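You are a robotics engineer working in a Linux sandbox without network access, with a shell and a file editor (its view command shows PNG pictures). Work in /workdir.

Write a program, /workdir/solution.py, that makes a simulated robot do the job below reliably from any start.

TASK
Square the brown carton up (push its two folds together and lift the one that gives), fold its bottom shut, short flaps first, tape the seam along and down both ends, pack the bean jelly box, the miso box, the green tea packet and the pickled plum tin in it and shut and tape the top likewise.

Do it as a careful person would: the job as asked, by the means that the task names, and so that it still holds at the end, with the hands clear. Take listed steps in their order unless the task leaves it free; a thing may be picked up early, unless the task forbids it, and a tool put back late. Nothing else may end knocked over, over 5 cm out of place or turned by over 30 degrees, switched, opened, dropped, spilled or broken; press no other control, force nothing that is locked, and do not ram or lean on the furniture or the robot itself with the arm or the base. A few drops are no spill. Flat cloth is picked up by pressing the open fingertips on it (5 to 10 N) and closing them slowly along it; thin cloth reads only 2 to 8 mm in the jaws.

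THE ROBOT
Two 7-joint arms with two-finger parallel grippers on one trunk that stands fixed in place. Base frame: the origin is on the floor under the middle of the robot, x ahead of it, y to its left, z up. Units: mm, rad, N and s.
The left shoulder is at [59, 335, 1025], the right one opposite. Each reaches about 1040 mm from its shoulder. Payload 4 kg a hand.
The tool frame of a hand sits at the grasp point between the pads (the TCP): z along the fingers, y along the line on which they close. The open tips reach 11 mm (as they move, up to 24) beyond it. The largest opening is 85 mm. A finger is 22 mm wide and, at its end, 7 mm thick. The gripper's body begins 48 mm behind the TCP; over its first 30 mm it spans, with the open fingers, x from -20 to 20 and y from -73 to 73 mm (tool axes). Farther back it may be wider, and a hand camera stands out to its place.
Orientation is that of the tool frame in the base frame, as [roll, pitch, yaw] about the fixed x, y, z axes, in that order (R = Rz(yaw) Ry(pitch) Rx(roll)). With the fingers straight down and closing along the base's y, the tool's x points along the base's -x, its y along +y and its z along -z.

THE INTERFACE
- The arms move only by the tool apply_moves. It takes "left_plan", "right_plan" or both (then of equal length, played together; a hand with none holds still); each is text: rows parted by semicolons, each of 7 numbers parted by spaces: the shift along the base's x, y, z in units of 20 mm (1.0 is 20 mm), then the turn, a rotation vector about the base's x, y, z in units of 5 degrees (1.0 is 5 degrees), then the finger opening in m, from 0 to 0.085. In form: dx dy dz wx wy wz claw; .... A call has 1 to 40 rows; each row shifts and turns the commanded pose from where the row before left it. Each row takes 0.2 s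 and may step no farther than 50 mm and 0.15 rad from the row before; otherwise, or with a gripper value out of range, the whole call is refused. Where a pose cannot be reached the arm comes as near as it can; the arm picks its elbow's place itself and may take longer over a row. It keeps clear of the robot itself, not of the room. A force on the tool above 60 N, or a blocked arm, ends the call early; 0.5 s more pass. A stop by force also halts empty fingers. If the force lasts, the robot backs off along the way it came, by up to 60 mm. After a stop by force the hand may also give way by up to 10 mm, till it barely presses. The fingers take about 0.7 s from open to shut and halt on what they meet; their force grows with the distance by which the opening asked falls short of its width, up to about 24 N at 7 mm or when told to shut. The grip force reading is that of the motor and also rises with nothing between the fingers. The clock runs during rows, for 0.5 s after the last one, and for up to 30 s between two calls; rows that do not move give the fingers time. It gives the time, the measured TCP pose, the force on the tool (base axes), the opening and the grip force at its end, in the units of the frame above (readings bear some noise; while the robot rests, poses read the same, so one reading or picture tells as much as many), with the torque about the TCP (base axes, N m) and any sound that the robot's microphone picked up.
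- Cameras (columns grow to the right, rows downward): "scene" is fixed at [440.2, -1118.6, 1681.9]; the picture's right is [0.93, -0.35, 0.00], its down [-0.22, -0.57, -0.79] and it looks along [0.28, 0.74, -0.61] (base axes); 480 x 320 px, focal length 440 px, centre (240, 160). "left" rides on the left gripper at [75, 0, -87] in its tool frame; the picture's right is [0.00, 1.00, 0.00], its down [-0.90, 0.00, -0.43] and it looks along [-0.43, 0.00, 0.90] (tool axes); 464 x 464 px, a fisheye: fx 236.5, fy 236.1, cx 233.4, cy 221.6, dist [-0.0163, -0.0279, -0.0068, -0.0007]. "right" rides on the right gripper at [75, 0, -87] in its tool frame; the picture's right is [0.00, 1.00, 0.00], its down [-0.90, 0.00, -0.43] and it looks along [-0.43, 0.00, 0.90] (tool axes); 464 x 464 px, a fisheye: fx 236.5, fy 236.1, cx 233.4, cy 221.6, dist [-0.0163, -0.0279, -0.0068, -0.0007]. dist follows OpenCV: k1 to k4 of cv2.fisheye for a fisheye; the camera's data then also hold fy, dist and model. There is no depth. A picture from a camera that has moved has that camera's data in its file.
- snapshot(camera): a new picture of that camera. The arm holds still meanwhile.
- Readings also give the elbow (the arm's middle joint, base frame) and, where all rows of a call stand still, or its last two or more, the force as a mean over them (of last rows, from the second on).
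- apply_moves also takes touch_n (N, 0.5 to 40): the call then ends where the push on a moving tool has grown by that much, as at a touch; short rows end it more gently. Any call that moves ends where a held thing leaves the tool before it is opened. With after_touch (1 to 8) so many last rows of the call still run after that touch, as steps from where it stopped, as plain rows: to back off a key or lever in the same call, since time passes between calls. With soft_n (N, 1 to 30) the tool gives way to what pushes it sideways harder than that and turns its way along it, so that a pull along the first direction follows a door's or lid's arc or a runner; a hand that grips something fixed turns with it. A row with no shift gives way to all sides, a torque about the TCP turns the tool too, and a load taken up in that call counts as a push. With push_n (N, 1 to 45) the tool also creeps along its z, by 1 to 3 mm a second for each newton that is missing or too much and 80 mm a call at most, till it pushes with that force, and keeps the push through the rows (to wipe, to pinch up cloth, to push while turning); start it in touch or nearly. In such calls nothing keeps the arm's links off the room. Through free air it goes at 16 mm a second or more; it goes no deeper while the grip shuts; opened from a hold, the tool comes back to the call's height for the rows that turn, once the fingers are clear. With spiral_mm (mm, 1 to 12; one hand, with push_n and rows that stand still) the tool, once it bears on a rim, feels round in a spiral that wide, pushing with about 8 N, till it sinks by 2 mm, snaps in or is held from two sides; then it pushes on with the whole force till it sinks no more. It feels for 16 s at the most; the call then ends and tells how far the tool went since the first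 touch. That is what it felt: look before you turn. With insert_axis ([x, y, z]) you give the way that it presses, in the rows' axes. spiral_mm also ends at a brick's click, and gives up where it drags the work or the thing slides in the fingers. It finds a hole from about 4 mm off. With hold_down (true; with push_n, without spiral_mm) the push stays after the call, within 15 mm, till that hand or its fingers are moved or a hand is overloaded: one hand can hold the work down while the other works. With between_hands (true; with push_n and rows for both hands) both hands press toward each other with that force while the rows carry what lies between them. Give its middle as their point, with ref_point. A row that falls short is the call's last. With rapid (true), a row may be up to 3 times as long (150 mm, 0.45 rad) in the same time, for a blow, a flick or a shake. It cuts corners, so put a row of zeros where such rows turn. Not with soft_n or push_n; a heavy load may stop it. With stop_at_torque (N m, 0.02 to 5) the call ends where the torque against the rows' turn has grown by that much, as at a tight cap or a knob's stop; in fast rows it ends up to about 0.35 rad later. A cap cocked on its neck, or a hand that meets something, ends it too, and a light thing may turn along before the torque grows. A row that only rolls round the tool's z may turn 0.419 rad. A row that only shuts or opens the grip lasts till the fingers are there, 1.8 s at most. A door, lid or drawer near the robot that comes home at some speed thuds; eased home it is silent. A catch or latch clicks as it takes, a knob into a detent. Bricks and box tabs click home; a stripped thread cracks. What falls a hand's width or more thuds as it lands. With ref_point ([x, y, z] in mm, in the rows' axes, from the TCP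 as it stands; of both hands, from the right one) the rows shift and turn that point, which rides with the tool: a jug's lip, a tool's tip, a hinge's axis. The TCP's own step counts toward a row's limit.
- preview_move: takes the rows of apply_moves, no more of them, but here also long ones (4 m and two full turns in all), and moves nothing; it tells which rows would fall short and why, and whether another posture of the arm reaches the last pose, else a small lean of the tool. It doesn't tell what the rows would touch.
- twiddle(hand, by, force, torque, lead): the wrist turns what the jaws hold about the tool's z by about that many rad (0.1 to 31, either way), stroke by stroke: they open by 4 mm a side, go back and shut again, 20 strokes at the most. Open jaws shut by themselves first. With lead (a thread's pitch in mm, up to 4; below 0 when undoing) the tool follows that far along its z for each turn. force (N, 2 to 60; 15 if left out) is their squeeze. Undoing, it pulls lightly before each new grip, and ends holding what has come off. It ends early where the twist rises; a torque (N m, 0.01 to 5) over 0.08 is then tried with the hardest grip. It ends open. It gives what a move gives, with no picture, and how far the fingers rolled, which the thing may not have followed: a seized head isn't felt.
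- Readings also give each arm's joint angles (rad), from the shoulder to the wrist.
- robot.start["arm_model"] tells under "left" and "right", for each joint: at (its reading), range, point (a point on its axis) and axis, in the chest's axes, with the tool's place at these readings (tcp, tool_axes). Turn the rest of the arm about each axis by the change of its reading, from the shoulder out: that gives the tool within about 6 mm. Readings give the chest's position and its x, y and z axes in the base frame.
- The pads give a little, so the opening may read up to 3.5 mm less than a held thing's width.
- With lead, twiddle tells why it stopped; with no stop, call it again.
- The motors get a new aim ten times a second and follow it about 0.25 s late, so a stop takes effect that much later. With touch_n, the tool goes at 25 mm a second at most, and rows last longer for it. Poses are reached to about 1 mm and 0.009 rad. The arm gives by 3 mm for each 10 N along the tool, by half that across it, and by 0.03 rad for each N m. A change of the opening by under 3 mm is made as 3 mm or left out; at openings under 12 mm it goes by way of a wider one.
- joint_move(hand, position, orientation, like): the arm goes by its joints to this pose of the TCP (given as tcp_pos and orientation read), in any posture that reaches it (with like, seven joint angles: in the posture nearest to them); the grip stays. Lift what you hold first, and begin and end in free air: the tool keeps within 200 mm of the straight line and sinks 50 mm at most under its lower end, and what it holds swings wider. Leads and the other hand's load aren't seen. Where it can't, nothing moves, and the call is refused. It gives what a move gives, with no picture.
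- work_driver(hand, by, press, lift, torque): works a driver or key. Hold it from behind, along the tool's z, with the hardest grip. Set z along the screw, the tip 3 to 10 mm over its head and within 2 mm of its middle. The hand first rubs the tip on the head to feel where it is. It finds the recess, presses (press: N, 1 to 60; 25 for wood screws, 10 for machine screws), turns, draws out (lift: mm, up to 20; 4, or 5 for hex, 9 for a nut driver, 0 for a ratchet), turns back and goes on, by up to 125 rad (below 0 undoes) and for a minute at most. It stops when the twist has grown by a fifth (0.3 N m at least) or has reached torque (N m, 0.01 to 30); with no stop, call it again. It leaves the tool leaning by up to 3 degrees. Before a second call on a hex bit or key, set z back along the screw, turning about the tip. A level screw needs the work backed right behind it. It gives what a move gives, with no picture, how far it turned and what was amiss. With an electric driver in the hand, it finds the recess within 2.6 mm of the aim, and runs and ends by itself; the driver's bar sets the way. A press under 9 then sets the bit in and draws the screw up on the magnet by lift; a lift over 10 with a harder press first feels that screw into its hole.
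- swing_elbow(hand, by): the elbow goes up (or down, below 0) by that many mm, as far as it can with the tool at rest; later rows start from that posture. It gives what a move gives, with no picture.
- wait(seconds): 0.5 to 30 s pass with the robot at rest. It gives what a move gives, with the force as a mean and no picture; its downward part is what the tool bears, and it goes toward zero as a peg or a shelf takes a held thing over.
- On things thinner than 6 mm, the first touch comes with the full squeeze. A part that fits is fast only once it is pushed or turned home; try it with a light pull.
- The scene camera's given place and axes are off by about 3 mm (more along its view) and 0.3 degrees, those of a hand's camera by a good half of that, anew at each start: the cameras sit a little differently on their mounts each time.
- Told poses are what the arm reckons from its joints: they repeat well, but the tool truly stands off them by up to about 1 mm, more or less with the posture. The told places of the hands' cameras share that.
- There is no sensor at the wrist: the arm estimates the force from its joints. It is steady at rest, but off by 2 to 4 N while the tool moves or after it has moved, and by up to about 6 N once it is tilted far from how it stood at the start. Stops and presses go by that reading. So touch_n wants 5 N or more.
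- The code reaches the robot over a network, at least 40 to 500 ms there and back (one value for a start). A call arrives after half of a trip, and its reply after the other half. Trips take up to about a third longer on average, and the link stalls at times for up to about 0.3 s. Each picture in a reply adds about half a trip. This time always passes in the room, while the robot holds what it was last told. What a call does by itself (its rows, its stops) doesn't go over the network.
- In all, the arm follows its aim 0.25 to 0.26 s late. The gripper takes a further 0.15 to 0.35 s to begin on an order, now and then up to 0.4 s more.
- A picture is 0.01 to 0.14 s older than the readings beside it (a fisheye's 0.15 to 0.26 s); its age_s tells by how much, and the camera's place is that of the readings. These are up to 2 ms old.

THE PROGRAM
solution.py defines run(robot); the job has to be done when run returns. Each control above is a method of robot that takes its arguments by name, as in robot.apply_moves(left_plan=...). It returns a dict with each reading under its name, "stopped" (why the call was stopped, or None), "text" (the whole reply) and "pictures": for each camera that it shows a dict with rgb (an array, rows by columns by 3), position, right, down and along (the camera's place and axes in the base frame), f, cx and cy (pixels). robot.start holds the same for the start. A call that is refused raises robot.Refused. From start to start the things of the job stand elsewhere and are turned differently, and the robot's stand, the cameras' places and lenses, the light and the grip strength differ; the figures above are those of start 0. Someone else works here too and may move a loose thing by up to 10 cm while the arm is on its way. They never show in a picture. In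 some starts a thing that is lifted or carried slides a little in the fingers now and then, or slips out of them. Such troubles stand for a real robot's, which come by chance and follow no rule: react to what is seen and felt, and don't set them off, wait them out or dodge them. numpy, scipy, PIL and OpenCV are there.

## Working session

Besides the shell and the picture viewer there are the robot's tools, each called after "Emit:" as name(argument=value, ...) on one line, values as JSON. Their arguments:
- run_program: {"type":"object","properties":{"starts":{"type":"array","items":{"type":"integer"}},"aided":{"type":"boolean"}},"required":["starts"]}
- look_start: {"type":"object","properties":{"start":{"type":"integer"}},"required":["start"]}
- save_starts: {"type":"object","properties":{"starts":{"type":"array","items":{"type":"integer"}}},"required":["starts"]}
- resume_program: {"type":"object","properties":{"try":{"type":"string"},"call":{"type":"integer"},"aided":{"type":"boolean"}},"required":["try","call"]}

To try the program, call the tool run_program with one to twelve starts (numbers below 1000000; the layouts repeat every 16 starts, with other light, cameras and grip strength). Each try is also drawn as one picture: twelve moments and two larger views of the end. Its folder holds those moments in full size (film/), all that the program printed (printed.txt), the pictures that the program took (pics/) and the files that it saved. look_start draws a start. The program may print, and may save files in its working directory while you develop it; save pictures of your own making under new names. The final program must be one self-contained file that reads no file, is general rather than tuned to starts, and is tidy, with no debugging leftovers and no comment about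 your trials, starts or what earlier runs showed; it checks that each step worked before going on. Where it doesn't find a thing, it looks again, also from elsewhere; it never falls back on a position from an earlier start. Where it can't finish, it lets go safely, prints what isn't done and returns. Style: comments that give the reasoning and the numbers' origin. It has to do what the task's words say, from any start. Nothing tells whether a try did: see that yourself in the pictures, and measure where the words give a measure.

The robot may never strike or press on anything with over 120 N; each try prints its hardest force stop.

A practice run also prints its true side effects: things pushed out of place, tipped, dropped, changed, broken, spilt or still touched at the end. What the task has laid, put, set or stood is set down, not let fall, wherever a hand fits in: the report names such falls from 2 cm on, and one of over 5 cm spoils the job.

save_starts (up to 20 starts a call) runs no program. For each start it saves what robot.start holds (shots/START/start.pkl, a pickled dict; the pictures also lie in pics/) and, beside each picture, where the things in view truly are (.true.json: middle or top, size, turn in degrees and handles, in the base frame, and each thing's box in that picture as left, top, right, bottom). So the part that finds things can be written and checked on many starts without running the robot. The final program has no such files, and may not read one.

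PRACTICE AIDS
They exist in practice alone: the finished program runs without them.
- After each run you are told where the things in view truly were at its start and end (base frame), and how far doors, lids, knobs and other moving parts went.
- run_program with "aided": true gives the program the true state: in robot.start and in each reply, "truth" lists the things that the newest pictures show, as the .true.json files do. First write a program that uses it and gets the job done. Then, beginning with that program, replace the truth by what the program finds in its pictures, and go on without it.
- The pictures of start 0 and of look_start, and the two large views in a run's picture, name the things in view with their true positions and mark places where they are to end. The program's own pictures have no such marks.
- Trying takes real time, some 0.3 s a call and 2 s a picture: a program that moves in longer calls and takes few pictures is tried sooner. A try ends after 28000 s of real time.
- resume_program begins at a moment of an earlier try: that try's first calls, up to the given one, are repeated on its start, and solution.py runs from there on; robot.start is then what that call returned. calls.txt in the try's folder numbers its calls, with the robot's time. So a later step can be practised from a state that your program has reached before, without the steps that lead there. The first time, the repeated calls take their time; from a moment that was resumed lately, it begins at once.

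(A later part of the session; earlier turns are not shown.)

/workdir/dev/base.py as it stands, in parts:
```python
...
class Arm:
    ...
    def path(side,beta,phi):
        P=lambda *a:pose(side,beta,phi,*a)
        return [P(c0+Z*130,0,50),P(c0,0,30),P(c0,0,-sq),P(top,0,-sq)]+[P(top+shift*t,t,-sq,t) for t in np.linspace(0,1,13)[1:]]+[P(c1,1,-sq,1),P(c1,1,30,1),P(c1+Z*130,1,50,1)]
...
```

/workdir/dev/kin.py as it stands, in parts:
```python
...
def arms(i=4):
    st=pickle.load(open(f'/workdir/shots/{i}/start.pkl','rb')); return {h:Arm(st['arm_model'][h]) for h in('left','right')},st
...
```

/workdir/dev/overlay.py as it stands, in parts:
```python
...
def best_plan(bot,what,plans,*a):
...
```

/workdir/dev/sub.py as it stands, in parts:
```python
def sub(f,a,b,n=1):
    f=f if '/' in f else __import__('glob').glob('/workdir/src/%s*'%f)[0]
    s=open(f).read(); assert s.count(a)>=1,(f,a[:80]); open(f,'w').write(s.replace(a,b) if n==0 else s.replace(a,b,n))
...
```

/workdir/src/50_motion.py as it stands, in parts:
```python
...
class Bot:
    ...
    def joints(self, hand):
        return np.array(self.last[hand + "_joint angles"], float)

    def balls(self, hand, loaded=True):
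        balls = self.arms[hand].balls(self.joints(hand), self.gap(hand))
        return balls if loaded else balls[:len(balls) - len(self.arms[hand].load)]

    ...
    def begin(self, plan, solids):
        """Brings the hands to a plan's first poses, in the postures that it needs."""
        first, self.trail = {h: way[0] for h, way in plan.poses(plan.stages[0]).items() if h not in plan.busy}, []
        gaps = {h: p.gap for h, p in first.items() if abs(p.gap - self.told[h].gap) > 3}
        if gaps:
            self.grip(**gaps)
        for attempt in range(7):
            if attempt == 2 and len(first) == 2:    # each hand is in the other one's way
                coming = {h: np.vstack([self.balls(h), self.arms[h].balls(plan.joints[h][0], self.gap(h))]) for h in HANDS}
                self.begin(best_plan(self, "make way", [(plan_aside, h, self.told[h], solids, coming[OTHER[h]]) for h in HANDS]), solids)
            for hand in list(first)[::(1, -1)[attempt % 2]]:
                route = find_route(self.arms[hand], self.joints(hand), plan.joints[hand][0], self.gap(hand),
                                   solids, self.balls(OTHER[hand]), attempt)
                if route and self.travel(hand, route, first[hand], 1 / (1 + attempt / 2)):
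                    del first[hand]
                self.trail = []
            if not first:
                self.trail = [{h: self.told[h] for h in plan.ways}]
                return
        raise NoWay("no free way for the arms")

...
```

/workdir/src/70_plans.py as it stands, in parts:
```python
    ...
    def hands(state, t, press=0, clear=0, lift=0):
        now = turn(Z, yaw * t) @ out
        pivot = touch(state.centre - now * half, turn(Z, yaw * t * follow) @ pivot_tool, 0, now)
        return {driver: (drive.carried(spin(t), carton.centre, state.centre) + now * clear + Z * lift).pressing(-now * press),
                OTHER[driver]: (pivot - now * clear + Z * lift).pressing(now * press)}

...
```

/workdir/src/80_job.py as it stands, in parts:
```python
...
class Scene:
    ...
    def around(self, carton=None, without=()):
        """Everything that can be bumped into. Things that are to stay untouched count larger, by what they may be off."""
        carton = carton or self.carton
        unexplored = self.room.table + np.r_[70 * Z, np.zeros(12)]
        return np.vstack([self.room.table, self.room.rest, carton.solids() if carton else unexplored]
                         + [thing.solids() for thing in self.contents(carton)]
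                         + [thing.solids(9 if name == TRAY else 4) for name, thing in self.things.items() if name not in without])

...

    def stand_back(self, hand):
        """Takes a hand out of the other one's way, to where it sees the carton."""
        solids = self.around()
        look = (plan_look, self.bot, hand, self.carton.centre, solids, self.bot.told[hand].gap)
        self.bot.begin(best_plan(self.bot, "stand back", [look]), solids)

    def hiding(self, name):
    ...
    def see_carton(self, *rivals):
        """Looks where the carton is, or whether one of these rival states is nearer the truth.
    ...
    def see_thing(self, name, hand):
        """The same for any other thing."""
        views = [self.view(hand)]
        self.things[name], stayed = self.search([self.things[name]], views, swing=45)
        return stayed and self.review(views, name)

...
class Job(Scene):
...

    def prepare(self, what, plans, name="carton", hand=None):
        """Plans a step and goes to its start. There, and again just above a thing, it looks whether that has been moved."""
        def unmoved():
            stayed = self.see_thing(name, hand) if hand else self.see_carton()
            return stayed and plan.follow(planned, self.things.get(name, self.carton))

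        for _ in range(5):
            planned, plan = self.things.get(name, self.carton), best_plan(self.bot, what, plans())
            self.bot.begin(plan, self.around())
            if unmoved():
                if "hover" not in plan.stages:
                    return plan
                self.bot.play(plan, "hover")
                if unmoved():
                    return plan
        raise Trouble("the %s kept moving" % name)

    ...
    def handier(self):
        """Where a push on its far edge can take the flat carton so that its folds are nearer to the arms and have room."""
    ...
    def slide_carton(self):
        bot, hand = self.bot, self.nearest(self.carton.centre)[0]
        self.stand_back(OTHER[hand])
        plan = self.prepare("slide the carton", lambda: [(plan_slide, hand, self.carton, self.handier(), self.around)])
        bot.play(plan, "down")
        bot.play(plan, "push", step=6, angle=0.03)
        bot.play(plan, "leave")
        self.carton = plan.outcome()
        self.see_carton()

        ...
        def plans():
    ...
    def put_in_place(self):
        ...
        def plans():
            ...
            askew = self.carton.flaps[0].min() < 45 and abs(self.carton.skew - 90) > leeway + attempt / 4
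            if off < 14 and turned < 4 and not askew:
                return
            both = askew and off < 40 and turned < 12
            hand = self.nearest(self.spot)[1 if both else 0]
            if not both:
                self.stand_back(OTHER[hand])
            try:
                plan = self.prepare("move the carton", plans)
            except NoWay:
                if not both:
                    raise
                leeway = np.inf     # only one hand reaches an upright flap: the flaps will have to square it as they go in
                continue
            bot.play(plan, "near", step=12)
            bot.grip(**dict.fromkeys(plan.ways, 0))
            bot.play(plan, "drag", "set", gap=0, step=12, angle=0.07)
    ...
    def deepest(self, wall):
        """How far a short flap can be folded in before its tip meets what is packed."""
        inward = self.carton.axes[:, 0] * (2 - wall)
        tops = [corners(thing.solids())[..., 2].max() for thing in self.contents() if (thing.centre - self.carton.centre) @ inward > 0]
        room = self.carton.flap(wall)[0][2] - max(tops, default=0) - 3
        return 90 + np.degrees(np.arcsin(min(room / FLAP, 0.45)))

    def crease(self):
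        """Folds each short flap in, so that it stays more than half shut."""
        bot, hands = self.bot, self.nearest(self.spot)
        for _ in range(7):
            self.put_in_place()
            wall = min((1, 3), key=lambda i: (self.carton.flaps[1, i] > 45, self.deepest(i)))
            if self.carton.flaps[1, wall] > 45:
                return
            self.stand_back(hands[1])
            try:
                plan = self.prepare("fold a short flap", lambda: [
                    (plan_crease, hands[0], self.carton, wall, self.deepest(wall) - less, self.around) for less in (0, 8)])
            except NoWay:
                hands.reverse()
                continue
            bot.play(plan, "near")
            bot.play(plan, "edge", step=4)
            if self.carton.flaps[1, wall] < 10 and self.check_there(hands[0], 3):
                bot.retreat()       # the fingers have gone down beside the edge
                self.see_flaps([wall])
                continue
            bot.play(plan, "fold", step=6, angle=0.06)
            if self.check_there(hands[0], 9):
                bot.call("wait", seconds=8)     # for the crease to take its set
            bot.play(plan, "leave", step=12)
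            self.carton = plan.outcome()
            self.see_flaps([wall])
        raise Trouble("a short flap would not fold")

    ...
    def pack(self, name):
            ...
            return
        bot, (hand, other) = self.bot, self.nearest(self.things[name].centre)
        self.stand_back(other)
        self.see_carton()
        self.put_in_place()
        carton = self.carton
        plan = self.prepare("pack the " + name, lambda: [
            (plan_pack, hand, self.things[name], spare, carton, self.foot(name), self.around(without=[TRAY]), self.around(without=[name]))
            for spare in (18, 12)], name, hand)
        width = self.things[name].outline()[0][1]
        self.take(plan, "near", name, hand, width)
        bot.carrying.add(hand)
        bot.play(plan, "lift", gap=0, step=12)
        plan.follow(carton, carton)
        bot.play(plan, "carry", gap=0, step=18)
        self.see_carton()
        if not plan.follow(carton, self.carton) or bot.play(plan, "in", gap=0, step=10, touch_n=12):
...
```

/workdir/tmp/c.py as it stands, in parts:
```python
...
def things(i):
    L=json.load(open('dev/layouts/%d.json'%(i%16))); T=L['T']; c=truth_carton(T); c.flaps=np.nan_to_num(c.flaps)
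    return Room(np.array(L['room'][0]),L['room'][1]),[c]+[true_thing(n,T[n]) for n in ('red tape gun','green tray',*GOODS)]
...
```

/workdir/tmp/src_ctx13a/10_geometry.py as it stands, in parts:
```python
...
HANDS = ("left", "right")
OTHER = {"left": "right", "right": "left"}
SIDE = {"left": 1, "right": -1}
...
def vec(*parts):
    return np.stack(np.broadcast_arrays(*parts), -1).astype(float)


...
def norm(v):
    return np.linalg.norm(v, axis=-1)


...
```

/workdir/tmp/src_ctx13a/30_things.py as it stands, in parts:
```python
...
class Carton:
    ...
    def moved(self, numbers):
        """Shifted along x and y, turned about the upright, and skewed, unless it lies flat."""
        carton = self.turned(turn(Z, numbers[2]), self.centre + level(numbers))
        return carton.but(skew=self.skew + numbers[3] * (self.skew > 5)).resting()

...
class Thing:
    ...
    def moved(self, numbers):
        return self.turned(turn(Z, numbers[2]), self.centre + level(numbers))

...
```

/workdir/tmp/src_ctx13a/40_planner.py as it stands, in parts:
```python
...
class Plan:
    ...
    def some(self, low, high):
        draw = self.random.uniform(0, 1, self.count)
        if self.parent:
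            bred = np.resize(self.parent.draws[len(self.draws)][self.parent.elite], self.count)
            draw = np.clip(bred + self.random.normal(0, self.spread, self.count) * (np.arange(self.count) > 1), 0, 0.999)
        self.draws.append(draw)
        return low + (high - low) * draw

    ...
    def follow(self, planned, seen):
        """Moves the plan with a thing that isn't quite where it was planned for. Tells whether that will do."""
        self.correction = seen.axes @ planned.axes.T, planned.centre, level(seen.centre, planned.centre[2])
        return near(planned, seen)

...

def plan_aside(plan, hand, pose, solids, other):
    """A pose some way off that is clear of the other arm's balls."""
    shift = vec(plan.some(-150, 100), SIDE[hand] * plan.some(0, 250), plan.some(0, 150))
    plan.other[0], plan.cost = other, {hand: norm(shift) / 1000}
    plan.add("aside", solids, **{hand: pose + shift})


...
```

View /workdir/tmp/m.png

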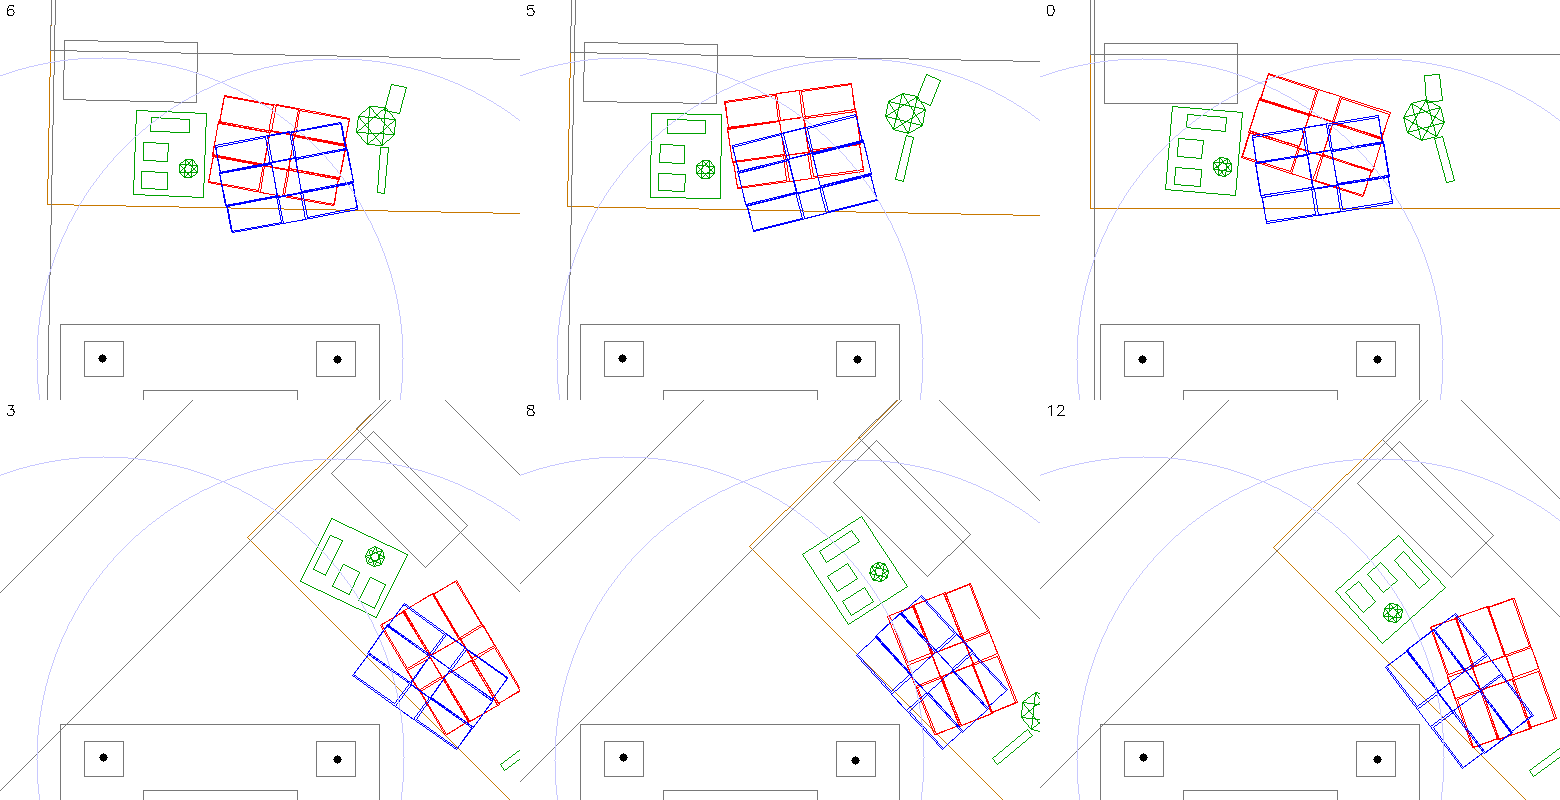

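```bash
cd /workdir; cat src/30_things.py
```

```text
# ---------------------------------------------------------------------------------------
# The things of the job. Their sizes are the makers' and were checked in pictures.
# ---------------------------------------------------------------------------------------

TABLE = 740.0
LONG, WIDE, HIGH, FLAP, CARD = 220.0, 150.0, 101.0, 76.0, 3.2   # the carton, inside; its flaps; its card
SUNK = 4.0      # the short flaps' creases lie this much lower, so that the long flaps shut over them
SLOT = 3.0      # what is cut away at each side of a flap


class Carton:
    """Its axes run along the long walls, across them, and toward the end whose flaps are flaps[1].

    Walls 0 to 3 face -across, +along, +across and -along. skew is the angle between a long
    and a short wall (2 when flat, 90 when square); a flap is at 0 when open and 90 when shut.
    """

    name, colours = "carton", ["card"] * 12

    def __init__(self, centre, axes, skew, flaps=None):
        self.centre, self.axes, self.skew = centre, axes, skew
        self.flaps = np.zeros((2, 4)) if flaps is None else flaps

    def but(self, **changes):
        other = copy.copy(self)
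        other.__dict__.update(changes)
        return other

    def folded(self, walls, angle):
        """With the upper flaps of these walls at that angle."""
        flaps = self.flaps.copy()
        flaps[1, walls] = angle
        return self.but(flaps=flaps)

    def wall(self, i):
        """The middle of a wall's inner face, its outward direction, and half its length and height."""
        along, across, _ = self.axes.T
        sign = 1 if i in (1, 2) else -1
        if i % 2:
            out = along * sind(self.skew) + across * cosd(self.skew)
            return self.centre + sign * along * LONG / 2, sign * out, WIDE / 2, HIGH / 2 - SUNK
        short = across * sind(self.skew) - along * cosd(self.skew)
        return self.centre + sign * short * WIDE / 2, sign * across, LONG / 2, HIGH / 2

    def flap(self, i, end=1):
        """The middle of a flap's crease, the direction to its tip, and the way its outer face looks."""
        middle, out, _, height = self.wall(i)
        up, angle = self.axes[:, 2] * (2 * end - 1), self.flaps[end, i]
        return middle + up * height, up * cosd(angle) - out * sind(angle), out * cosd(angle) + up * sind(angle)

    def on_flap(self, i, radius, shift):
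        """A point on an upper flap's outer face, radius from its crease, and the way into that face."""
        crease, tip, out = self.flap(i)
        return crease + col(radius) * tip + CARD * out + shift, -out

    def solids(self):
        """For each wall: the wall, its flaps[0] and its flaps[1]."""
        plates = []
        for i in range(4):
            middle, out, length, height = self.wall(i)
            plates.append(solid(middle + out * CARD / 2, frame(out, self.axes[:, 2]), (length, height, CARD / 2)))
            for end in (0, 1):
                crease, tip, out = self.flap(i, end)
                plates.append(solid(crease + tip * FLAP / 2 + out * CARD / 2, frame(out, tip),
                                    (length - SLOT, FLAP / 2, CARD / 2)))
        return np.vstack(plates)

    looks = solids

    def moved(self, numbers):
        """Shifted along x and y, turned about the upright, and skewed, unless it lies flat."""
        carton = self.turned(turn(Z, numbers[2]), self.centre + level(numbers))
        return carton.but(skew=self.skew + numbers[3] * (self.skew > 5)).resting()

    def resting(self):
        return self.but(centre=self.centre + Z * (TABLE - corners(self.solids())[..., 2].min()))

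    def turned(self, spin, centre):
        return self.but(centre=centre, axes=spin @ self.axes)

    def facing(self, yaw):
        """The same standing carton, named so that flaps[1] are the upper ones and along is nearest to yaw."""
        along, across, up = self.axes.T
        flaps, skew = self.flaps, self.skew
        if up[2] < 0:
            across, up, flaps, skew = -across, -up, flaps[::-1, [2, 1, 0, 3]], 180 - skew
        if along @ heading(yaw) < 0:
            along, across, flaps = -along, -across, flaps[:, [2, 3, 0, 1]]
        return Carton(self.centre, np.column_stack([along, across, up]), skew, flaps)


def block(size, centre=(0, 0, 0), yaw=0):
    return solid(np.array(centre, float), turn(Z, yaw), np.array(size, float) / 2)


def drum(diameter, height, centre=(0, 0, 0), count=4):
    """An upright cylinder, as so many crossed blocks."""
    return np.vstack([block((diameter, diameter * np.tan(np.pi / 2 / count), height), centre, k * 180 / count) for k in range(count)])


GUN, TRAY, TRAY_FLOOR = "tape gun", "tray", 4.0
JELLY, MISO, TEA, TIN = GOODS = ("bean jelly box", "miso box", "green tea packet", "pickled plum tin")

# The tape gun's frame: x from the handle to the head, z up as it lies on its side, 29 mm above the table.
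GUN_HEIGHT, HANDLE_Y = 29.0, -18.0
ROLL, ROLL_RADIUS = np.array([38.0, 9.0, 0.0]), 54.0
ROLLER, ROLLER_RADIUS = np.array([142.0, -50.5, 0.0]), 12.0
HANDLE = block((130, 22, 34), (-88, HANDLE_Y, 0))
GUN_BALLS = np.array(
    [(x, HANDLE_Y, 0, 17, 15) for x in (-138, -108, -78)]
    + [(*(ROLL + heading(a) * (ROLL_RADIUS - 14))[:2], z, 14, 6) for a in range(0, 360, 40) for z in (-15, 15)]
    + [(*ROLLER[:2], z, 0, 4) for z in (-22, 0, 22)]
    + [(x, y, z, r, 2) for x, y, r in ((128, -27, 0), (105, -30, 8)) for z in (-22, 22)], float)

# For each thing: the blocks that it fills, and, with their colours, those by which it is known in pictures.
SHAPES = {name: (block(size), [(block(size), colour)]) for name, size, colour in (
    (JELLY, (110, 38, 28), "purple"), (MISO, (70, 52, 40), "orange"), (TEA, (75, 48, 36), "deep green"))}
SHAPES[TIN] = drum(52, 43), [(drum(52, 10, (0, 0, 16.5), 7), "red")]    # its lid; the rest is a mirror
SHAPES[TRAY] = block((200, 240, 14)), [(block((194, 234, 12)), "green")]
SHAPES[GUN] = (np.vstack([HANDLE, drum(2 * ROLL_RADIUS, 58, ROLL), block((76, 44, 58), (118, -40, 0), -10)]),
               [(HANDLE, "red"), (drum(74, 49, ROLL, 7), "red")]
               + [(block((18, 19, 48), ROLL + heading(a) * (ROLL_RADIUS - 9), a), "orange") for a in range(0, 360, 20)])


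class Thing:
    """A rigid thing, by its name and where its frame is."""

    def __init__(self, name, centre, axes):
        self.name, self.centre, self.axes = name, centre, axes
        self.colours = [colour for blocks, colour in SHAPES[name][1] for _ in blocks]

    def place(self, blocks, grow=0.0):
        return np.hstack([self.centre + blocks[:, :3] @ self.axes.T,
                          (self.axes @ blocks[:, 3:12].reshape(-1, 3, 3)).reshape(-1, 9), blocks[:, 12:] + grow])

    def solids(self, grow=0.0):
        return self.place(SHAPES[self.name][0], grow)

    def looks(self):
        return self.place(np.vstack([blocks for blocks, _ in SHAPES[self.name][1]]))

    def turned(self, spin, centre):
        return Thing(self.name, centre, spin @ self.axes)

    def moved(self, numbers):
        return self.turned(turn(Z, numbers[2]), self.centre + level(numbers))

    def outline(self):
        """Its length, width and height as it lies, and the bearing of its length."""
        size = 2 * SHAPES[self.name][0][0, 12:] if self.name != TIN else np.array([52.0, 52.0, 43.0])
        upright = np.abs(self.axes[2]).argmax()
        length, width = sorted({0, 1, 2} - {upright}, key=lambda axis: -size[axis])
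        return size[[length, width, upright]], bearing(self.axes[:, length])

    def resting(self, floor=TABLE):
        return Thing(self.name, self.centre + Z * (floor - corners(self.solids())[..., 2].min()), self.axes)


def near(one, other, mm=8, degrees=4):
    return norm(one.centre - other.centre) < mm and np.degrees(norm(rotvec(one.axes @ other.axes.T))) < degrees


class Room:
    """The table by its front left corner, where it meets the side wall, and the way into its depth."""

    def __init__(self, corner, yaw):
        self.corner, self.yaw = level(corner, TABLE), yaw
        self.deep, self.leftward = heading(yaw), heading(yaw + 90)
        at = lambda depth, left, z: self.corner + self.deep * depth + self.leftward * left + Z * z
        self.table = block((1000, 2000, 200), at(500, -1000, -100), yaw)
        self.rest = np.vstack([
            block((5000, 400, 3000), at(0, 190, 0), yaw),           # the wall, taken 10 mm nearer
            block((560, 2000, 640), at(720, -1000, 0), yaw),        # the instruction card and all behind it
            block((400, 4000, 3000), at(880, -1000, 0), yaw),       # the back wall
            block((1200, 400, 3000), at(400, -1700, 0), yaw),       # the furniture beyond the table's right end
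            block((4000, 4000, 400), (0, 0, 1900)),                 # nothing is known of what is higher up
            block((170, 380, 80), at(385, -230, 0), yaw),           # the cloth behind the tray
            block((400, 440, 1000), (-230, 0, TABLE + 500)),        # the robot's trunk, between its arms
            block((320, 910, 200), (0, 0, TABLE - 100)),            # the robot's stand and its arms' feet
            block((100, 110, 640), (59, 332, TABLE)), block((100, 110, 640), (59, -332, TABLE))])

    def depth(self, points):
        return (points - self.corner) @ self.deep
```

```bash
cd /workdir; sed -n 1,110p src/20_body.py
```

```text
# ---------------------------------------------------------------------------------------
# The robot's body, as balls: rows of x, y, z, radius, and the room that is wanted round it.
# ---------------------------------------------------------------------------------------

TIP_WIDTH, TIP_THICK = 22.0, 7.3
WRIST = 310.0               # from the wrist's centre to the TCP, by the arm model
REACH = (245.0, 728.0)      # from the shoulder to the wrist's centre, at the elbow's two limits
BENT = 0.42                 # a wrist that is bent by this much (rad) is well clear of straight


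def tip_reach(gap):
    """How far the tips stand beyond the TCP: 11 mm when open, 23.5 when shut, on an arc."""
    return np.interp(gap, [0, 20, 40, 60, 85], [23.5, 23.3, 22, 18.5, 11])


# Tool frame. The camera's outer face (x = 96) and the box opposite (x = -52.5) were measured
# by touch, the rest in pictures of the hand.
HAND_BODY = np.array(
    [(0, y, -64, 19, 10) for y in (-18, 0, 18)]
    + [(0, 0, -102, 34, 14), (0, 0, -130, 38, 16), (0, 0, -165, 44, 20), (56, 0, -112, 17, 14)]
    + [(x, y, z, 9, 10) for x, z in ((70, -90), (87, -91), (87, -107)) for y in (-12, 12)]
    + [(-42, y, z, 10.5, 10) for y in (-15, 15) for z in (-93, -110)]
    + [(x, y, -152, 24, 14) for x, y in ((58, -34), (58, 0), (58, 34), (28, -28), (28, 28))]
    + [(0, 0, z, 47, 25) for z in (-205, -250)], float)


def hand_balls(gap):
    """The hand at an opening. The tips' balls are mere points, as tips are meant to touch."""
    end, pad = tip_reach(gap), gap / 2 + TIP_THICK / 2
    crank = np.interp(gap, [0, 40, 60, 85], [39, 18, 8, -7])    # the linkage's first link, 32 mm long
    knuckle, knuckle_z = 30.6 + 31.7 * cosd(crank), -83.5 + 31.7 * sind(crank)
    joint, joint_z = gap / 2 + 25, end - 51
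    finger = [(7.3, pad, end - 3.7, 0, 3.6), (7.3, pad, end - 15, 2, 3.6), (7.3, pad + 1, end - 28, 4, 3.6),
              (6, pad + 7, end - 40, 8, 5), (7, joint, joint_z, 7, 7),
              (7, (joint + knuckle) / 2, (joint_z + knuckle_z) / 2, 7, 8), (7, knuckle, knuckle_z, 7, 8)]
    both = [(sx * x, sy * y, z, r, room) for x, y, z, r, room in finger for sx in (-1, 1) for sy in (-1, 1)]
    return np.vstack([both, HAND_BODY])


# The links: (from joint, to joint, share of the way, radius, room). The elbow wants the most
# room, since the robot picks its place itself and may differ a little from the plan.
LINKS = np.array([(1, 3, 0.4, 52, 25), (1, 3, 0.6, 48, 30), (1, 3, 0.8, 52, 40), (1, 3, 1.0, 64, 45),
                  (3, 5, 0.3, 50, 40), (3, 5, 0.55, 48, 35), (3, 5, 0.8, 48, 30), (3, 5, 1.0, 55, 30)])


class Arm:
    """One arm's kinematics, for many postures at once."""

    def __init__(self, start, hand):
        model = start["arm_model"][hand]
        chest = np.array(start["chest position"], float)
        axes = Rotation.from_matrix(np.array(start["chest axes"], float).T).as_matrix()
        self.at = np.array(model["at"])
        self.low, self.high = np.array(model["range"]).T
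        self.points = np.array(model["point"]) @ axes.T + chest
        self.axes = unit(np.array(model["axis"]) @ axes.T)
        self.tcp = axes @ np.array(model["tcp"]) + chest
        self.tool = axes @ Rotation.from_matrix(np.array(model["tool_axes"]).T).as_matrix()
        self.shoulder = self.points[1]
        self.load = np.zeros((0, 5))    # what the hand holds, as balls in the tool frame

    def forward(self, q):
        """The TCP, the tool's axes, and a point on and the direction of each joint's axis."""
        spins = turn(self.axes, np.degrees(q - self.at))
        spin, shift = np.tile(np.eye(3), (len(q), 1, 1)), np.zeros((len(q), 3))
        points, axes = np.empty((2, len(q), 7, 3))
        for i in range(7):
            points[:, i], axes[:, i] = spin @ self.points[i] + shift, spin @ self.axes[i]
            spin = spin @ spins[:, i]
            shift = points[:, i] - spin @ self.points[i]
        return spin @ self.tcp + shift, spin @ self.tool, points, axes

    def track(self, q, place, tool, rounds, damping=1e-4):
        """Goes to a pose with the least joint motion, as the robot does in its rows.

        Gives the postures, what is left of the error (mm; a rad counts as 300), and the joints' places.
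        """
        for left in range(rounds, -1, -1):
            now, axes, points, joint_axes = self.forward(q)
            spin = tool @ flip(axes)
            skew = (spin - flip(spin))[:, [2, 0, 1], [1, 2, 0]] / 2
            angle = np.arctan2(norm(skew), (np.trace(spin, axis1=1, axis2=2) - 1) / 2)
            error = np.hstack([(place - now) / 1000, 0.3 * skew * col(angle / (norm(skew) + 1e-9))])
            if not left:
                return q, norm(error) * 1000, points
            jac = np.concatenate([np.cross(joint_axes, now[:, None] - points) / 1000, joint_axes * 0.3], 2)
            step = apply(jac, np.linalg.solve(flip(jac) @ jac + damping * np.eye(6), col(error))[..., 0])
            q = q + step * np.minimum(1, 0.6 / (np.abs(step).max(1, keepdims=True) + 1e-9))

    def stretch(self, place, tool):
        """How well a pose lies within reach: 1 is comfortable, 0 is at the limit."""
        span = norm(place - WRIST * tool[..., 2] - self.shoulder)
        return np.minimum((REACH[1] - span) / 30, (span - REACH[0]) / 40)

    def ease(self, q, through=False):
        """The same for the joints' limits and the straight postures, which the robot doesn't like to pass."""
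        limits = np.delete(np.minimum(q - self.low, self.high - q), 3, 1) / (0.4, 0.3, 0.4, 0.4, 0.2, 0.5)
        return np.min([limits.min(1), np.abs(q[:, 5]) / 0.3 + through, q[:, 1] / 0.15, q[:, 3] / 0.15], 0)

    @staticmethod
    def elbow_rise(points):
        """How far the elbow stands above the line from shoulder to wrist. joint_move shuns less than 35 mm."""
        line, upper = unit(points[:, 5] - points[:, 1]), points[:, 3] - points[:, 1]
        return upper[:, 2] - line[:, 2] * dot(upper, line)

    def spare(self, points, place):
        """The torque (N m) that the shoulder has left. With the arm's masses (kg) put at the elbow, the wrist
        and the TCP, it sags from 34 on; that takes the tape gun's 0.4 kg at the end of a nearly level arm.
```

```bash
cd /workdir; cp -r src tmp/src_ctx14a; cat dev/sub.py; cat dev/overlay.py | head -120
```

```text
def sub(f,a,b,n=1):
    f=f if '/' in f else __import__('glob').glob('/workdir/src/%s*'%f)[0]
    s=open(f).read(); assert s.count(a)>=1,(f,a[:80]); open(f,'w').write(s.replace(a,b) if n==0 else s.replace(a,b,n))
def span(f,a,z,b):
    """replace from the start of a up to (not including) z"""
    f=f if '/' in f else __import__('glob').glob('/workdir/src/%s*'%f)[0]
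    s=open(f).read(); i=s.index(a); j=s.index(z,i+1) if z else len(s); open(f,'w').write(s[:i]+b+s[j:])


# ================= DEV OVERLAY =================
import pickle, time, json, base64, traceback
np.set_printoptions(precision=1, suppress=True, linewidth=220)
_log=open('log.txt','w') if not globals().get('MOCK') else None
def log(*a):
    s=' '.join(str(x) for x in a)
    if _log: _log.write(s+'\n'); _log.flush()
    else: LOG.append(s)
A=lambda *a:np.array(a,float)
_call=Bot.call
def call(self,control,**kw):
    q0=np.round(self.joints(kw['hand']),2).tolist() if 'hand' in kw else 0
    try: _call(self,control,**kw)
    except Slipped: self.n+=1; log('   SLIPPED at call',self.n,control,self.last['stopped'],{h:(self.place(h),self.gap(h)) for h in HANDS}); raise
    except Exception as e: log('   REFUSED',control,str(e)[:60],kw.get('hand'),q0,np.round(kw.get('like',0),2).tolist()); raise
    self.n=getattr(self,'n',0)+1
    known=('clock','left_','right_','chest','left joints','right joints','stops so far')
    ex=' | '.join(l.split('; the commanded')[0] for l in self.last['text'].split('\n') if l and not l.startswith(known))
    if control=='joint_move':
        e=np.abs(self.joints(kw['hand'])-kw['like']).max()
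        if e>.35 or self.last['stopped']: log('   jm',kw['hand'],'off by %.2f'%e,q0,np.round(kw['like'],2).tolist(),np.round(self.joints(kw['hand']),2).tolist(),ex[:150])
    elif control=='apply_moves': self.ex=getattr(self,'ex','')+ex
Bot.call=call
_go=Bot.go
def drift(b):
    now={t['name']:A(*t['centre']) for t in b.last.get('truth',[]) if t['name'].endswith(' wall')}; old=getattr(b,'walls',{}); c=b.job.carton
    d=[now[n]-old[n] for n in now if n in old]; b.walls=now
    fl=[int(t['now']) for t in b.last.get('truth',[]) if 'flap' in t['name'] and 3<t.get('now',0)<89] if b.tag in('fold','edge') else ''
    return (' C%s'%np.round(max(d,key=norm)@c.axes).astype(int) if d and c and b.k in(5,6,7,15,16,17) and max(map(norm,d))>2.5 else '')+(' fl%s'%fl if fl else '')
def go(self,ways,*a,**kw):
    self.ex=''
    try: return _go(self,ways,*a,**kw)
    finally:
        if VERBOSE and (getattr(self,'tag','') not in('','near','leave') or self.ex or max(norm(self.place(h)-ways[h][-1].place) for h in ways)>3): log('  %3d %5.0f %-9s'%(self.n,self.last['clock'],getattr(self,'tag','')[:9]),' '.join('%s e%s F%s g%.0f%s'%(h[0].upper(),np.round(self.place(h)-ways[h][-1].place).astype(int),np.round(self.force(h)).astype(int),self.gap(h),self.qd.get(h,'')) for h in ways),drift(self),self.ex.replace('heard: ','').replace(', ',' ')[:130])
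        self.tag=''; self.qd={}
Bot.go=go; Bot.qd={}
_play=Bot.play
def play(self,plan,*st,**kw):
    st=[s_ for s_ in st if s_ in plan.stages]
    if not st: return False
    if len(st)>1 and set(st[:-1])&set(FILM):
        for s_ in st: r=play(self,plan,s_,**kw)
        return r
    self.tag='+'.join(st); r=_play(self,plan,*st,**kw)
    k=max(i for i,s in enumerate(plan.stages) if s in st)
    for h in [kw['only']] if kw.get('only') else plan.ways:
        d=np.abs(self.joints(h)-plan.joints[h][k]).max()
        if d>.25: log('      joints of',h,'off plan by %.2f'%d,np.round(self.joints(h),2).tolist(),np.round(plan.joints[h][k],2).tolist())
    if set(st)&set(FILM): self.job.film(st)
    return r
Bot.play=play
def explain(p,bot):
    out=[]; name=lambda k:next(s for s in p.stages[k:] if s)+str(k)
    if not p.best:
        for h,way in p.ways.items():
            arm=bot.arms[h]; sc=np.minimum(1,np.min([arm.stretch(q.place+q.press,q.tool) for q in way],0)); t=[h,'reach',int((sc>.05).sum())]
            for k in range(len(way)):
                al=np.flatnonzero(sc>.05)
                if not len(al): break
                c,r,w=p.placed(arm,h,k,al); v=(distance(c,p.solids[k])-r)/w; sc[al]=np.minimum(sc[al],v.min(1)); n=int((sc>.05).sum())
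                if n<.6*len(al):
                    i=v.min(1).argmax(); j=v[i].argmin(); t+=[name(k),n,'b%s s%d'%(arm.hand(way[k].gap)[j,:3].astype(int),np.argmin([distance(c[i,j][None],x[None])[0] for x in p.solids[k]]))]
            out.append(' '.join(map(str,t)))
        return ' ; '.join(out)
    B={}
    for h,way in p.ways.items():
        arm=bot.arms[h]; i=p.best[h]; B[h]=[]
        for k,q in enumerate(way):
            c,sz=arm.body(p.joints[h][k][None],q.gap); c=c[0]; B[h].append((c,sz)); v=(distance(c,p.solids[k])-sz[:,0])/sz[:,1]; j=v.argmin()
            bn=lambda j:'link%d'%j if j<len(LINKS) else str(arm.hand(q.gap)[j-len(LINKS),:3].astype(int))
            out+=[(v[j],'%s %s %s s%d'%(h[0],name(k),bn(j),np.argmin([distance(c[j][None],x[None])[0] for x in p.solids[k]]))),(arm.stretch((q.place+q.press)[i],q.tool[i]),h[0]+' reach '+name(k)),(arm.ease(p.joints[h][k][None],h in p.through)[0],h[0]+' ease '+name(k)+str(np.round(p.joints[h][k],1)))]
            still=([bot.balls(OTHER[h])]+[b for f,b in p.other.items() if f<=k])[-1]
            if len(p.ways)==1 and still is not None:
                v=(distance_to_balls(c,still)-8-sz[:,0])/sz[:,1]; out.append((v.min(),'%s still %s %s'%(h[0],name(k),bn(v.argmin()))))
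    if len(B)==2:
        for k,((c,s_),(d,t)) in enumerate(zip(B['left'],B['right'])):
            v=(cdist(c,d)-s_[:,:1]-t[:,0]-8)/np.maximum(s_[:,1:],t[:,1]); i,j=np.unravel_index(v.argmin(),v.shape); out.append((v.min(),'apart %s %s-%s'%(name(k),'link%d'%i if i<8 else bot.arms['left'].hand(p.ways['left'][k].gap)[i-8,:3].astype(int),'link%d'%j if j<8 else bot.arms['right'].hand(p.ways['right'][k].gap)[j-8,:3].astype(int))))
    seen=set(); r=[]
    for v,t in sorted(out):
        key=t[:5] if t.split()[1] in('reach','ease','still') or t.startswith('apart') else t[0]
        if key not in seen and len(r)<3 and v<1: seen.add(key); r.append('%.2f %s'%(v,t))
    return ' ; '.join(r)
_choose=Plan.choose
def choose(self,bot):
    _choose(self,bot); t='%.2f'%self.score if self.best else 'reach'
    if self.parent or self.count>1000: bot.tried[-1]+='>'+t; bot.plans[-1]=max(self,bot.plans[-1],key=lambda p:p.merit)
    else: bot.tried.append(t); bot.plans.append(self)
    return self
Plan.choose=choose
_best=best_plan
def best_plan(bot,what,plans,*a):
    bot.tried=[]; bot.plans=[]; t=time.time()
    try: p=_best(bot,what,plans,*a)
    except Trouble:
        log(' PLAN FAIL',what,bot.tried)
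        for q in bot.plans[:6]: log('      why:',explain(q,bot))
        raise
    d=lambda h:(lambda z:'%s az%d ln%d'%(h[0],bearing(-z),np.degrees(np.arccos(-z[2]))))(p.ways[h][len(p.stages)//2].tool[p.best[h]][:,2])
    if what!='stand back' or p.score<.7: log(' plan',what,'=%.2f'%p.score,' '.join(bot.tried),'%.0fs'%(time.time()-t),[d(h) for h in p.ways])
    if p.score<.7: log('      why:',explain(p,bot))
    bot.plan=p; return p
def record(self,cam):
    b=self.bot; b.cur={t['name']:t for t in b.last.get('truth',[])}
    if b.n!=b.Tn+1: b.T={}
    b.Tn=b.n; b.T.update(b.cur)
    pickle.dump(dict(n=b.n,cam=cam,step=self.stepname,pic={k:v for k,v in b.last['pictures'][cam].items() if k!='rgb'},jpg=cv2.imencode('.png',b.last['pictures'][cam]['rgb'])[1],truth=b.cur,
        q={h:b.joints(h) for h in HANDS},gap={h:b.gap(h) for h in HANDS},state=state(self)),open('shot%03d.pkl'%b.n,'wb')); return b.cur
def snap(self,cam): self.bot.call('snapshot',camera=cam); return record(self,cam)
_view=Scene.view
def view(self,hand): v=_view(self,hand); record(self,hand); return v
Scene.view=view
def flaps_text(T):
    return ' '.join('%s=%g'%(''.join(w[:2] for w in n.split()[2:]),t['now']) for n,t in T.items() if 'now' in t and (n.endswith('left wall') or 'flap' in n and abs(t['now'])>.9))
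def film(self,st):
    T=snap(self,'scene'); c=truth_carton(T); o=''
    if c is not None:
        c=renamed(c,self.carton); d=(c.centre-self.carton.centre)@self.carton.axes; o='off %s %s'%(np.round(d).astype(int),np.round(np.degrees(rotvec(self.carton.axes.T@c.axes))).astype(int))
    log('      ##',flaps_text(T),o)
```

```bash
cd /workdir; cat > tmp/e1.py <<'EOF'
import sys; sys.path.insert(0,'dev')
from sub import *
sub('30', '''        return np.hstack([self.centre + blocks[:, :3] @ self.axes.T,
                          (self.axes @ blocks[:, 3:12].reshape(-1, 3, 3)).reshape(-1, 9), blocks[:, 12:] + grow])''',
'''        """Its blocks in the room, grown by what its place may be off; upward by less, as its height is known."""
        axes = self.axes @ blocks[:, 3:12].reshape(-1, 3, 3)
        return np.hstack([self.centre + blocks[:, :3] @ self.axes.T, axes.reshape(-1, 9),
                          blocks[:, 12:] + grow - max(grow - 3, 0) * np.abs(axes[:, 2])])''')
sub('40', '''def plan_aside(plan, hand, pose, solids, other):
    """A pose some way off that is clear of the other arm's balls."""
    shift = vec(plan.some(-150, 100), SIDE[hand] * plan.some(0, 250), plan.some(0, 150))
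    plan.other[0], plan.cost = other, {hand: norm(shift) / 1000}
''', '''def clear_of(plan, other, fill, *arguments):
    """A plan for one hand, with the other arm taken to be these balls rather than where it is."""
    plan.other[0] = other
    fill(plan, *arguments)


def plan_aside(plan, hand, pose, solids):
    """A pose some way off."""
    shift = vec(plan.some(-150, 100), SIDE[hand] * plan.some(0, 250), plan.some(0, 150))
    plan.cost = {hand: norm(shift) / 1000}
''')
sub('50', '''self.begin(best_plan(self, "make way", [(plan_aside, h, self.told[h], solids, coming[OTHER[h]]) for h in HANDS]), solids)''',
'''asides = [(clear_of, coming[OTHER[h]], plan_aside, h, self.told[h], solids) for h in HANDS]
                self.begin(best_plan(self, "make way", asides), solids)''')
sub('80', '''    def stand_back(self, hand):
        """Takes a hand out of the other one's way, to where it sees the carton."""
        solids = self.around()
        look = (plan_look, self.bot, hand, self.carton.centre, solids, self.bot.told[hand].gap)
        self.bot.begin(best_plan(self.bot, "stand back", [look]), solids)
''', '''    def stand_back(self, hand, postures=()):
        """Takes a hand to where it sees the carton, clear of the other arm as that is now and in these postures."""
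        bot, solids = self.bot, self.around()
        other = np.vstack([bot.balls(OTHER[hand])] + [bot.arms[OTHER[hand]].balls(q, 85) for q in postures])
        look = (clear_of, other, plan_look, bot, hand, self.carton.centre, solids, bot.told[hand].gap)
        bot.begin(best_plan(bot, "stand back", [look]), solids)
''')
sub('80', '''    def prepare(self, what, plans, name="carton", hand=None):
        """Plans a step and goes to its start. There, and again just above a thing, it looks whether that has been moved."""
        def unmoved():
            stayed = self.see_thing(name, hand) if hand else self.see_carton()
            return stayed and plan.follow(planned, self.things.get(name, self.carton))

        for _ in range(5):
            planned, plan = self.things.get(name, self.carton), best_plan(self.bot, what, plans())
''', '''    def plan(self, what, plans, idle):
        """The best of some plans. If the idle hand leaves no way, it is planned without, and then stands back farther."""
        try:
            return best_plan(self.bot, what, plans())
        except NoWay:
            if not idle:
                raise
        plan = best_plan(self.bot, what, [(clear_of, self.bot.balls(idle)[:1], *option) for option in plans()])
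        self.stand_back(idle, plan.joints[OTHER[idle]][::2])
        return plan

    def prepare(self, what, plans, name="carton", hand=None, idle=None):
        """Plans a step and goes to its start. There, and again just above a thing, it looks whether that has been moved."""
        def unmoved():
            stayed = self.see_thing(name, hand) if hand else self.see_carton()
            return stayed and plan.follow(planned, self.things.get(name, self.carton))

        for _ in range(5):
            planned, plan = self.things.get(name, self.carton), self.plan(what, plans, idle)
''')
sub('80', '''self.handier(), self.around)])''', '''self.handier(), self.around)], idle=OTHER[hand])''')
sub('80', '''plan = self.prepare("move the carton", plans)''', '''plan = self.prepare("move the carton", plans, idle=None if both else OTHER[hand])''')
sub('80', '''self.deepest(wall) - less, self.around) for less in (0, 8)])''', '''self.deepest(wall) - less, self.around) for less in (0, 8)], idle=hands[1])''')
sub('80', '''for spare in (18, 12)], name, hand)''', '''for spare in (18, 12)], name, hand, other)''')
EOF
python3 tmp/e1.py; grep -n "\.plan\b" dev/overlay.py dev/truth.py dev/spots.py | head; grep -n "def solid" -A6 src/10_geometry.py; sed -n 120,200p dev/overlay.py; (time python3 dev/mock.py 6,5,0,3,8,12,9,15 2) 2>&1 | cut -c1-300
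```

```text
dev/overlay.py:103:    bot.plan=p; return p
121:def solid(centre, axes, half):
122-    """A block as one row: centre, axes, half sizes."""
123-    return np.concatenate([centre, np.ravel(axes), half])[None]
124-
125-
126-def corners(solids):
127-    signs = np.array(list(itertools.product((-1, 1), repeat=3)))
    log('      ##',flaps_text(T),o)
Job.film=film
def truth_carton(T,old=None):
    from scipy.optimize import least_squares
    P={n[13:]:t for n,t in T.items() if n.startswith('brown carton ') and 'pivot' in t}; names=('front','left','back','right')
    if len(P)<3 or not any('wall' in n for n in P) or not any('flap' in n for n in P): return None
    w=next(n for n in P if 'wall' in n); skew=P[w]['now']; skew=180-skew if w=='back wall' else skew
    flaps=np.array([[P.get('%s %s flap'%(n,m),{}).get('now',np.nan) for n in names] for m in('bottom','top')],float)
    def res(x):
        c=Carton(x[:3],Rotation.from_rotvec(x[3:]).as_matrix(),skew); r=[]
        for n,t in P.items():
            i=names.index(n.split()[0]); mid,out,_,_=c.wall(i)
            if 'wall' in n: r+=[mid+out*CARD/2-t['centre'],(-c.axes[:,2]-t['axis'])*100]
            else:
                e=int('top' in n); r+=[c.flap(i,e)[0]+out*CARD/2-t['pivot'],(np.cross(out,c.axes[:,2])*(2*e-1)-t['axis'])*100]
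        return np.concatenate(r)
    up=-unit(A(*P[w]['axis'])); o=np.cross(up,[.3,.5,.81])
    f=min((least_squares(res,np.r_[P[w]['centre'],rotvec(frame(up,turn(up,a)@o))],max_nfev=15) for a in(0,120,240)),key=lambda f:f.cost)
    if np.abs(f.fun).max()>4: log('   truth fit residual',np.abs(f.fun).max())
    return Carton(f.x[:3],Rotation.from_rotvec(f.x[3:]).as_matrix(),skew,flaps)
def renamed(c,old):
    """the same carton in the naming nearest to old"""
    best=None
    for sa,su in itertools.product((1,-1),repeat=2):
        al,up=c.axes[:,0]*sa,c.axes[:,2]*su; ax=np.column_stack([al,np.cross(up,al),up]); f=c.flaps[::su]
        f=f[:,[0 if sa*su>0 else 2,1 if sa>0 else 3,2 if sa*su>0 else 0,3 if sa>0 else 1]]
        o=Carton(c.centre,ax,c.skew if su>0 else 180-c.skew,f); s=np.trace(ax.T@old.axes)
        if best is None or s>best[0]: best=s,o
    o=best[1]; o.flaps=np.where(np.isnan(o.flaps),old.flaps,o.flaps); return o
def change(a,b): return norm(a.centre-b.centre),np.degrees(norm(rotvec(a.axes@b.axes.T)))
def true_thing(name,t):
    c=A(*t['centre'])
    return Thing(GUN if 'gun' in name else TRAY if 'tray' in name else name,c,turn(Z,t['yaw'])@turn(Y,t['tilt']))
def vs_truth(self,t):
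    T=self.bot.T; I=lambda v:np.round(v).astype(int)
    if t.name=='carton':
        c=truth_carton(T)
        if c is None: return '(no truth)',0
        c=renamed(c,t); e=t.centre-c.centre; a=np.degrees(norm(rotvec(t.axes@c.axes.T))); df=np.abs(np.clip(c.flaps,-5,90)-np.clip(t.flaps,-5,90)).max()
        return 'err %s %.0fdeg skew %.1f/%.1f'%(I(e),a,t.skew,c.skew)+(' flaps %s/%s'%(I(t.flaps).tolist(),I(c.flaps).tolist()) if df>5 else ''),max(norm(e)/4.5,a/2,abs(t.skew-c.skew)/2,df/8)
    x=T.get({GUN:'red tape gun',TRAY:'green tray'}.get(t.name,t.name))
    if not x: return '(no truth)',0
    e=t.centre-x['centre']; a=wrap(bearing(t.axes[:,0])-x['yaw'],360 if t.name==GUN else .01 if t.name==TIN else 180)
    return 'err %s %.0fdeg tilt %g'%(I(e),a,x['tilt']),max(norm(e)/4.5,abs(a)/3)
_find=find
def find(*a):
    t,f=_find(*a); JOB[0].bot.fit='%.2f/%.0f/%.1f'%(f.support,f.worth,f.grasp)
    if not f.convincing(): log('      unconvincing',t.name,'call',JOB[0].bot.n,JOB[0].bot.fit,vs_truth(JOB[0],t)[0])
    return t,f
JOB=[]
def watch(name,which):
    f=getattr(Scene,name)
    def g(self,*a,**k):
        old=which(self,*a); r=f(self,*a,**k); t=which(self,*a); txt,bad=vs_truth(self,t); d=change(t,old)
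        if bad>1 or d[0]>6 or d[1]>3 or name=='see_flaps': log('   %s%s %s call %d moved %.0fmm %.0fdeg %s %s'%('!!'*int(bad>2),name,t.name,self.bot.n,*d,txt,self.bot.fit))
        return r
    setattr(Scene,name,g)
def held_gun(self,*a):
    b=self.bot; ax=b.tool('right')@self.grip[1].T; return Thing(GUN,b.place('right')-ax@self.grip[0],ax)
_grip=Scene.see_grip
def see_grip(self):
    r=_grip(self); t=self.bot.T.get('red tape gun'); g=self.grip
    log('   grip call %d place %s slant %.0f stayed %s centre err %s'%(self.bot.n,g[0],np.degrees(np.arctan2(-g[1][2,2],g[1][0,2])),r,t and np.round((held_gun(self).centre-t['centre'])@held_gun(self).axes))); return r
_survey=Scene.survey
def survey(self):
    _survey(self); r=self.room; log('room',r.corner,r.yaw,self.greys)
    for t in [self.carton,*self.things.values()]:
        txt,bad=vs_truth(self,t)
        if bad>1: log('   survey',t.name,txt)
if not MOCK:
    watch('see_carton',lambda s,*a:s.carton); watch('see_flaps',lambda s,*a:s.carton); watch('see_thing',lambda s,n,*a:s.things[n]); Scene.see_grip=see_grip; Scene.survey=survey
def state(job):
    def plain(o):
        if isinstance(o,(Carton,Thing,Room,Pose)): return ('@',type(o).__name__,plain(o.__dict__))
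        if isinstance(o,dict): return {k:plain(v) for k,v in o.items()}
        return o
    return plain({**{k:v for k,v in job.__dict__.items() if k not in('bot','folds')},'_told':job.bot.told,'_carry':job.bot.carrying,'_n':job.bot.n})
def restore(job,s):
    def back(o):
        if isinstance(o,tuple) and len(o)==3 and isinstance(o[0],str) and o[0]=='@':
            x=object.__new__(globals()[o[1]]); x.__dict__.update(back(o[2])); return x
 6 spot [ 610. -140.  740.] -45.0  | == END call 18 t=72 {'rip': 0, 'snap': 0} (13s)
 5 spot [ 605.2 -130.   740. ] -45.0 SLID | == END call 25 t=90 {'rip': 0, 'snap': 0} (17s)
 0 spot [ 611. -116.  740.] -42.0  | == END call 17 t=68 {'rip': 0, 'snap': 0} (8s)
 3 spot [ 366.7 -573.   740. ] -21.0 SLID | == END call 26 t=94 {'rip': 0, 'snap': 0} (17s)
 8 spot [ 355.9 -508.8  740. ] -12.0 SLID | == END call 30 t=106 {'rip': 0, 'snap': 0} (20s)
12 spot [ 366.  -575.4  740. ] -21.0 SLID | == END call 29 t=104 {'rip': 0, 'snap': 0} (12s)
 9 spot [ 607. -156.  740.] -48.0  | == END call 19 t=76 {'rip': 0, 'snap': 0} (3s)
15 spot [ 611.5 -150.   740. ] -48.0  | == END call 20 t=78 {'rip': 0, 'snap': 0} (2s)

real	0m47.913s
user	1m32.071s
sys	0m0.722s
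```

```bash
cd /workdir; (time python3 dev/mock.py all) > tmp/mockall.txt 2>&1; cut -c1-330 tmp/mockall.txt
```

```text
 0 spot [ 611. -116.  740.] -42.0  | == END call 309 t=816 {'rip': 82, 'snap': 2} (61s)
 1 spot [611. -85. 740.] -39.0  | == END call 306 t=807 {'rip': 82, 'snap': 2} (40s)
 2 spot [ 610.3 -119.   740. ] -42.0  | == END call 300 t=785 {'rip': 82, 'snap': 2} (80s)
 3 spot [ 366.7 -573.   740. ] -21.0 SLID | == END call 328 t=872 {'rip': 82, 'snap': 2} (83s)
 4 spot [608.5 -13.  740. ] -30.0  | == END call 305 t=803 {'rip': 82, 'snap': 2} (43s)
 5 spot [ 605.2 -130.   740. ] -45.0 SLID | == END call 322 t=851 {'rip': 82, 'snap': 2} (68s)
 6 spot [ 610. -140.  740.] -45.0 12:pack=0.60 | == END call 313 t=831 {'rip': 82, 'snap': 2} (79s)
 7 spot [ 613.3 -109.   740. ] -42.0  | == END call 311 t=822 {'rip': 82, 'snap': 2} (46s)
 8 spot [ 355.9 -508.8  740. ] -12.0 SLID | == END call 322 t=858 {'rip': 82, 'snap': 2} (62s)
 9 spot [ 607. -156.  740.] -48.0 12:pack=0.47 13:pack=0.53 | == END call 314 t=830 {'rip': 82, 'snap': 2} (53s)
10 spot [607.2 221.9 740. ] -30.0 3:turn=0.46 SLID SLID | == END call 312 t=819 {'rip': 82, 'snap': 2} (86s)
11 spot [616.5 284.9 740. ] -30.0 7:tape=0.47 SLID | FAILED 17 tape the top call 246 NoWay('no way to tape the seam')  (93s)
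      PLAN FAIL tape the seam ['-0.18>-0.12>-0.12>-0.12']
           why: -0.12 r down47 link7 s9 ; 0.18 apart cut53 [ -7 -55 -63]-[ 93 -52  71]
12 spot [ 366.  -575.4  740. ] -21.0 SLID | == END call 319 t=846 {'rip': 82, 'snap': 2} (63s)
13 spot [607.1 222.2 740. ] -30.0 SLID SLID | == END call 314 t=827 {'rip': 82, 'snap': 2} (60s)
14 spot [ 612. -130.  740.] -45.0  | == END call 314 t=830 {'rip': 82, 'snap': 2} (41s)
15 spot [ 611.5 -150.   740. ] -48.0 12:pack=0.45 13:pack=0.52 | == END call 314 t=833 {'rip': 82, 'snap': 2} (36s)

real	8m21.973s
user	16m21.804s
sys	0m1.945s
```

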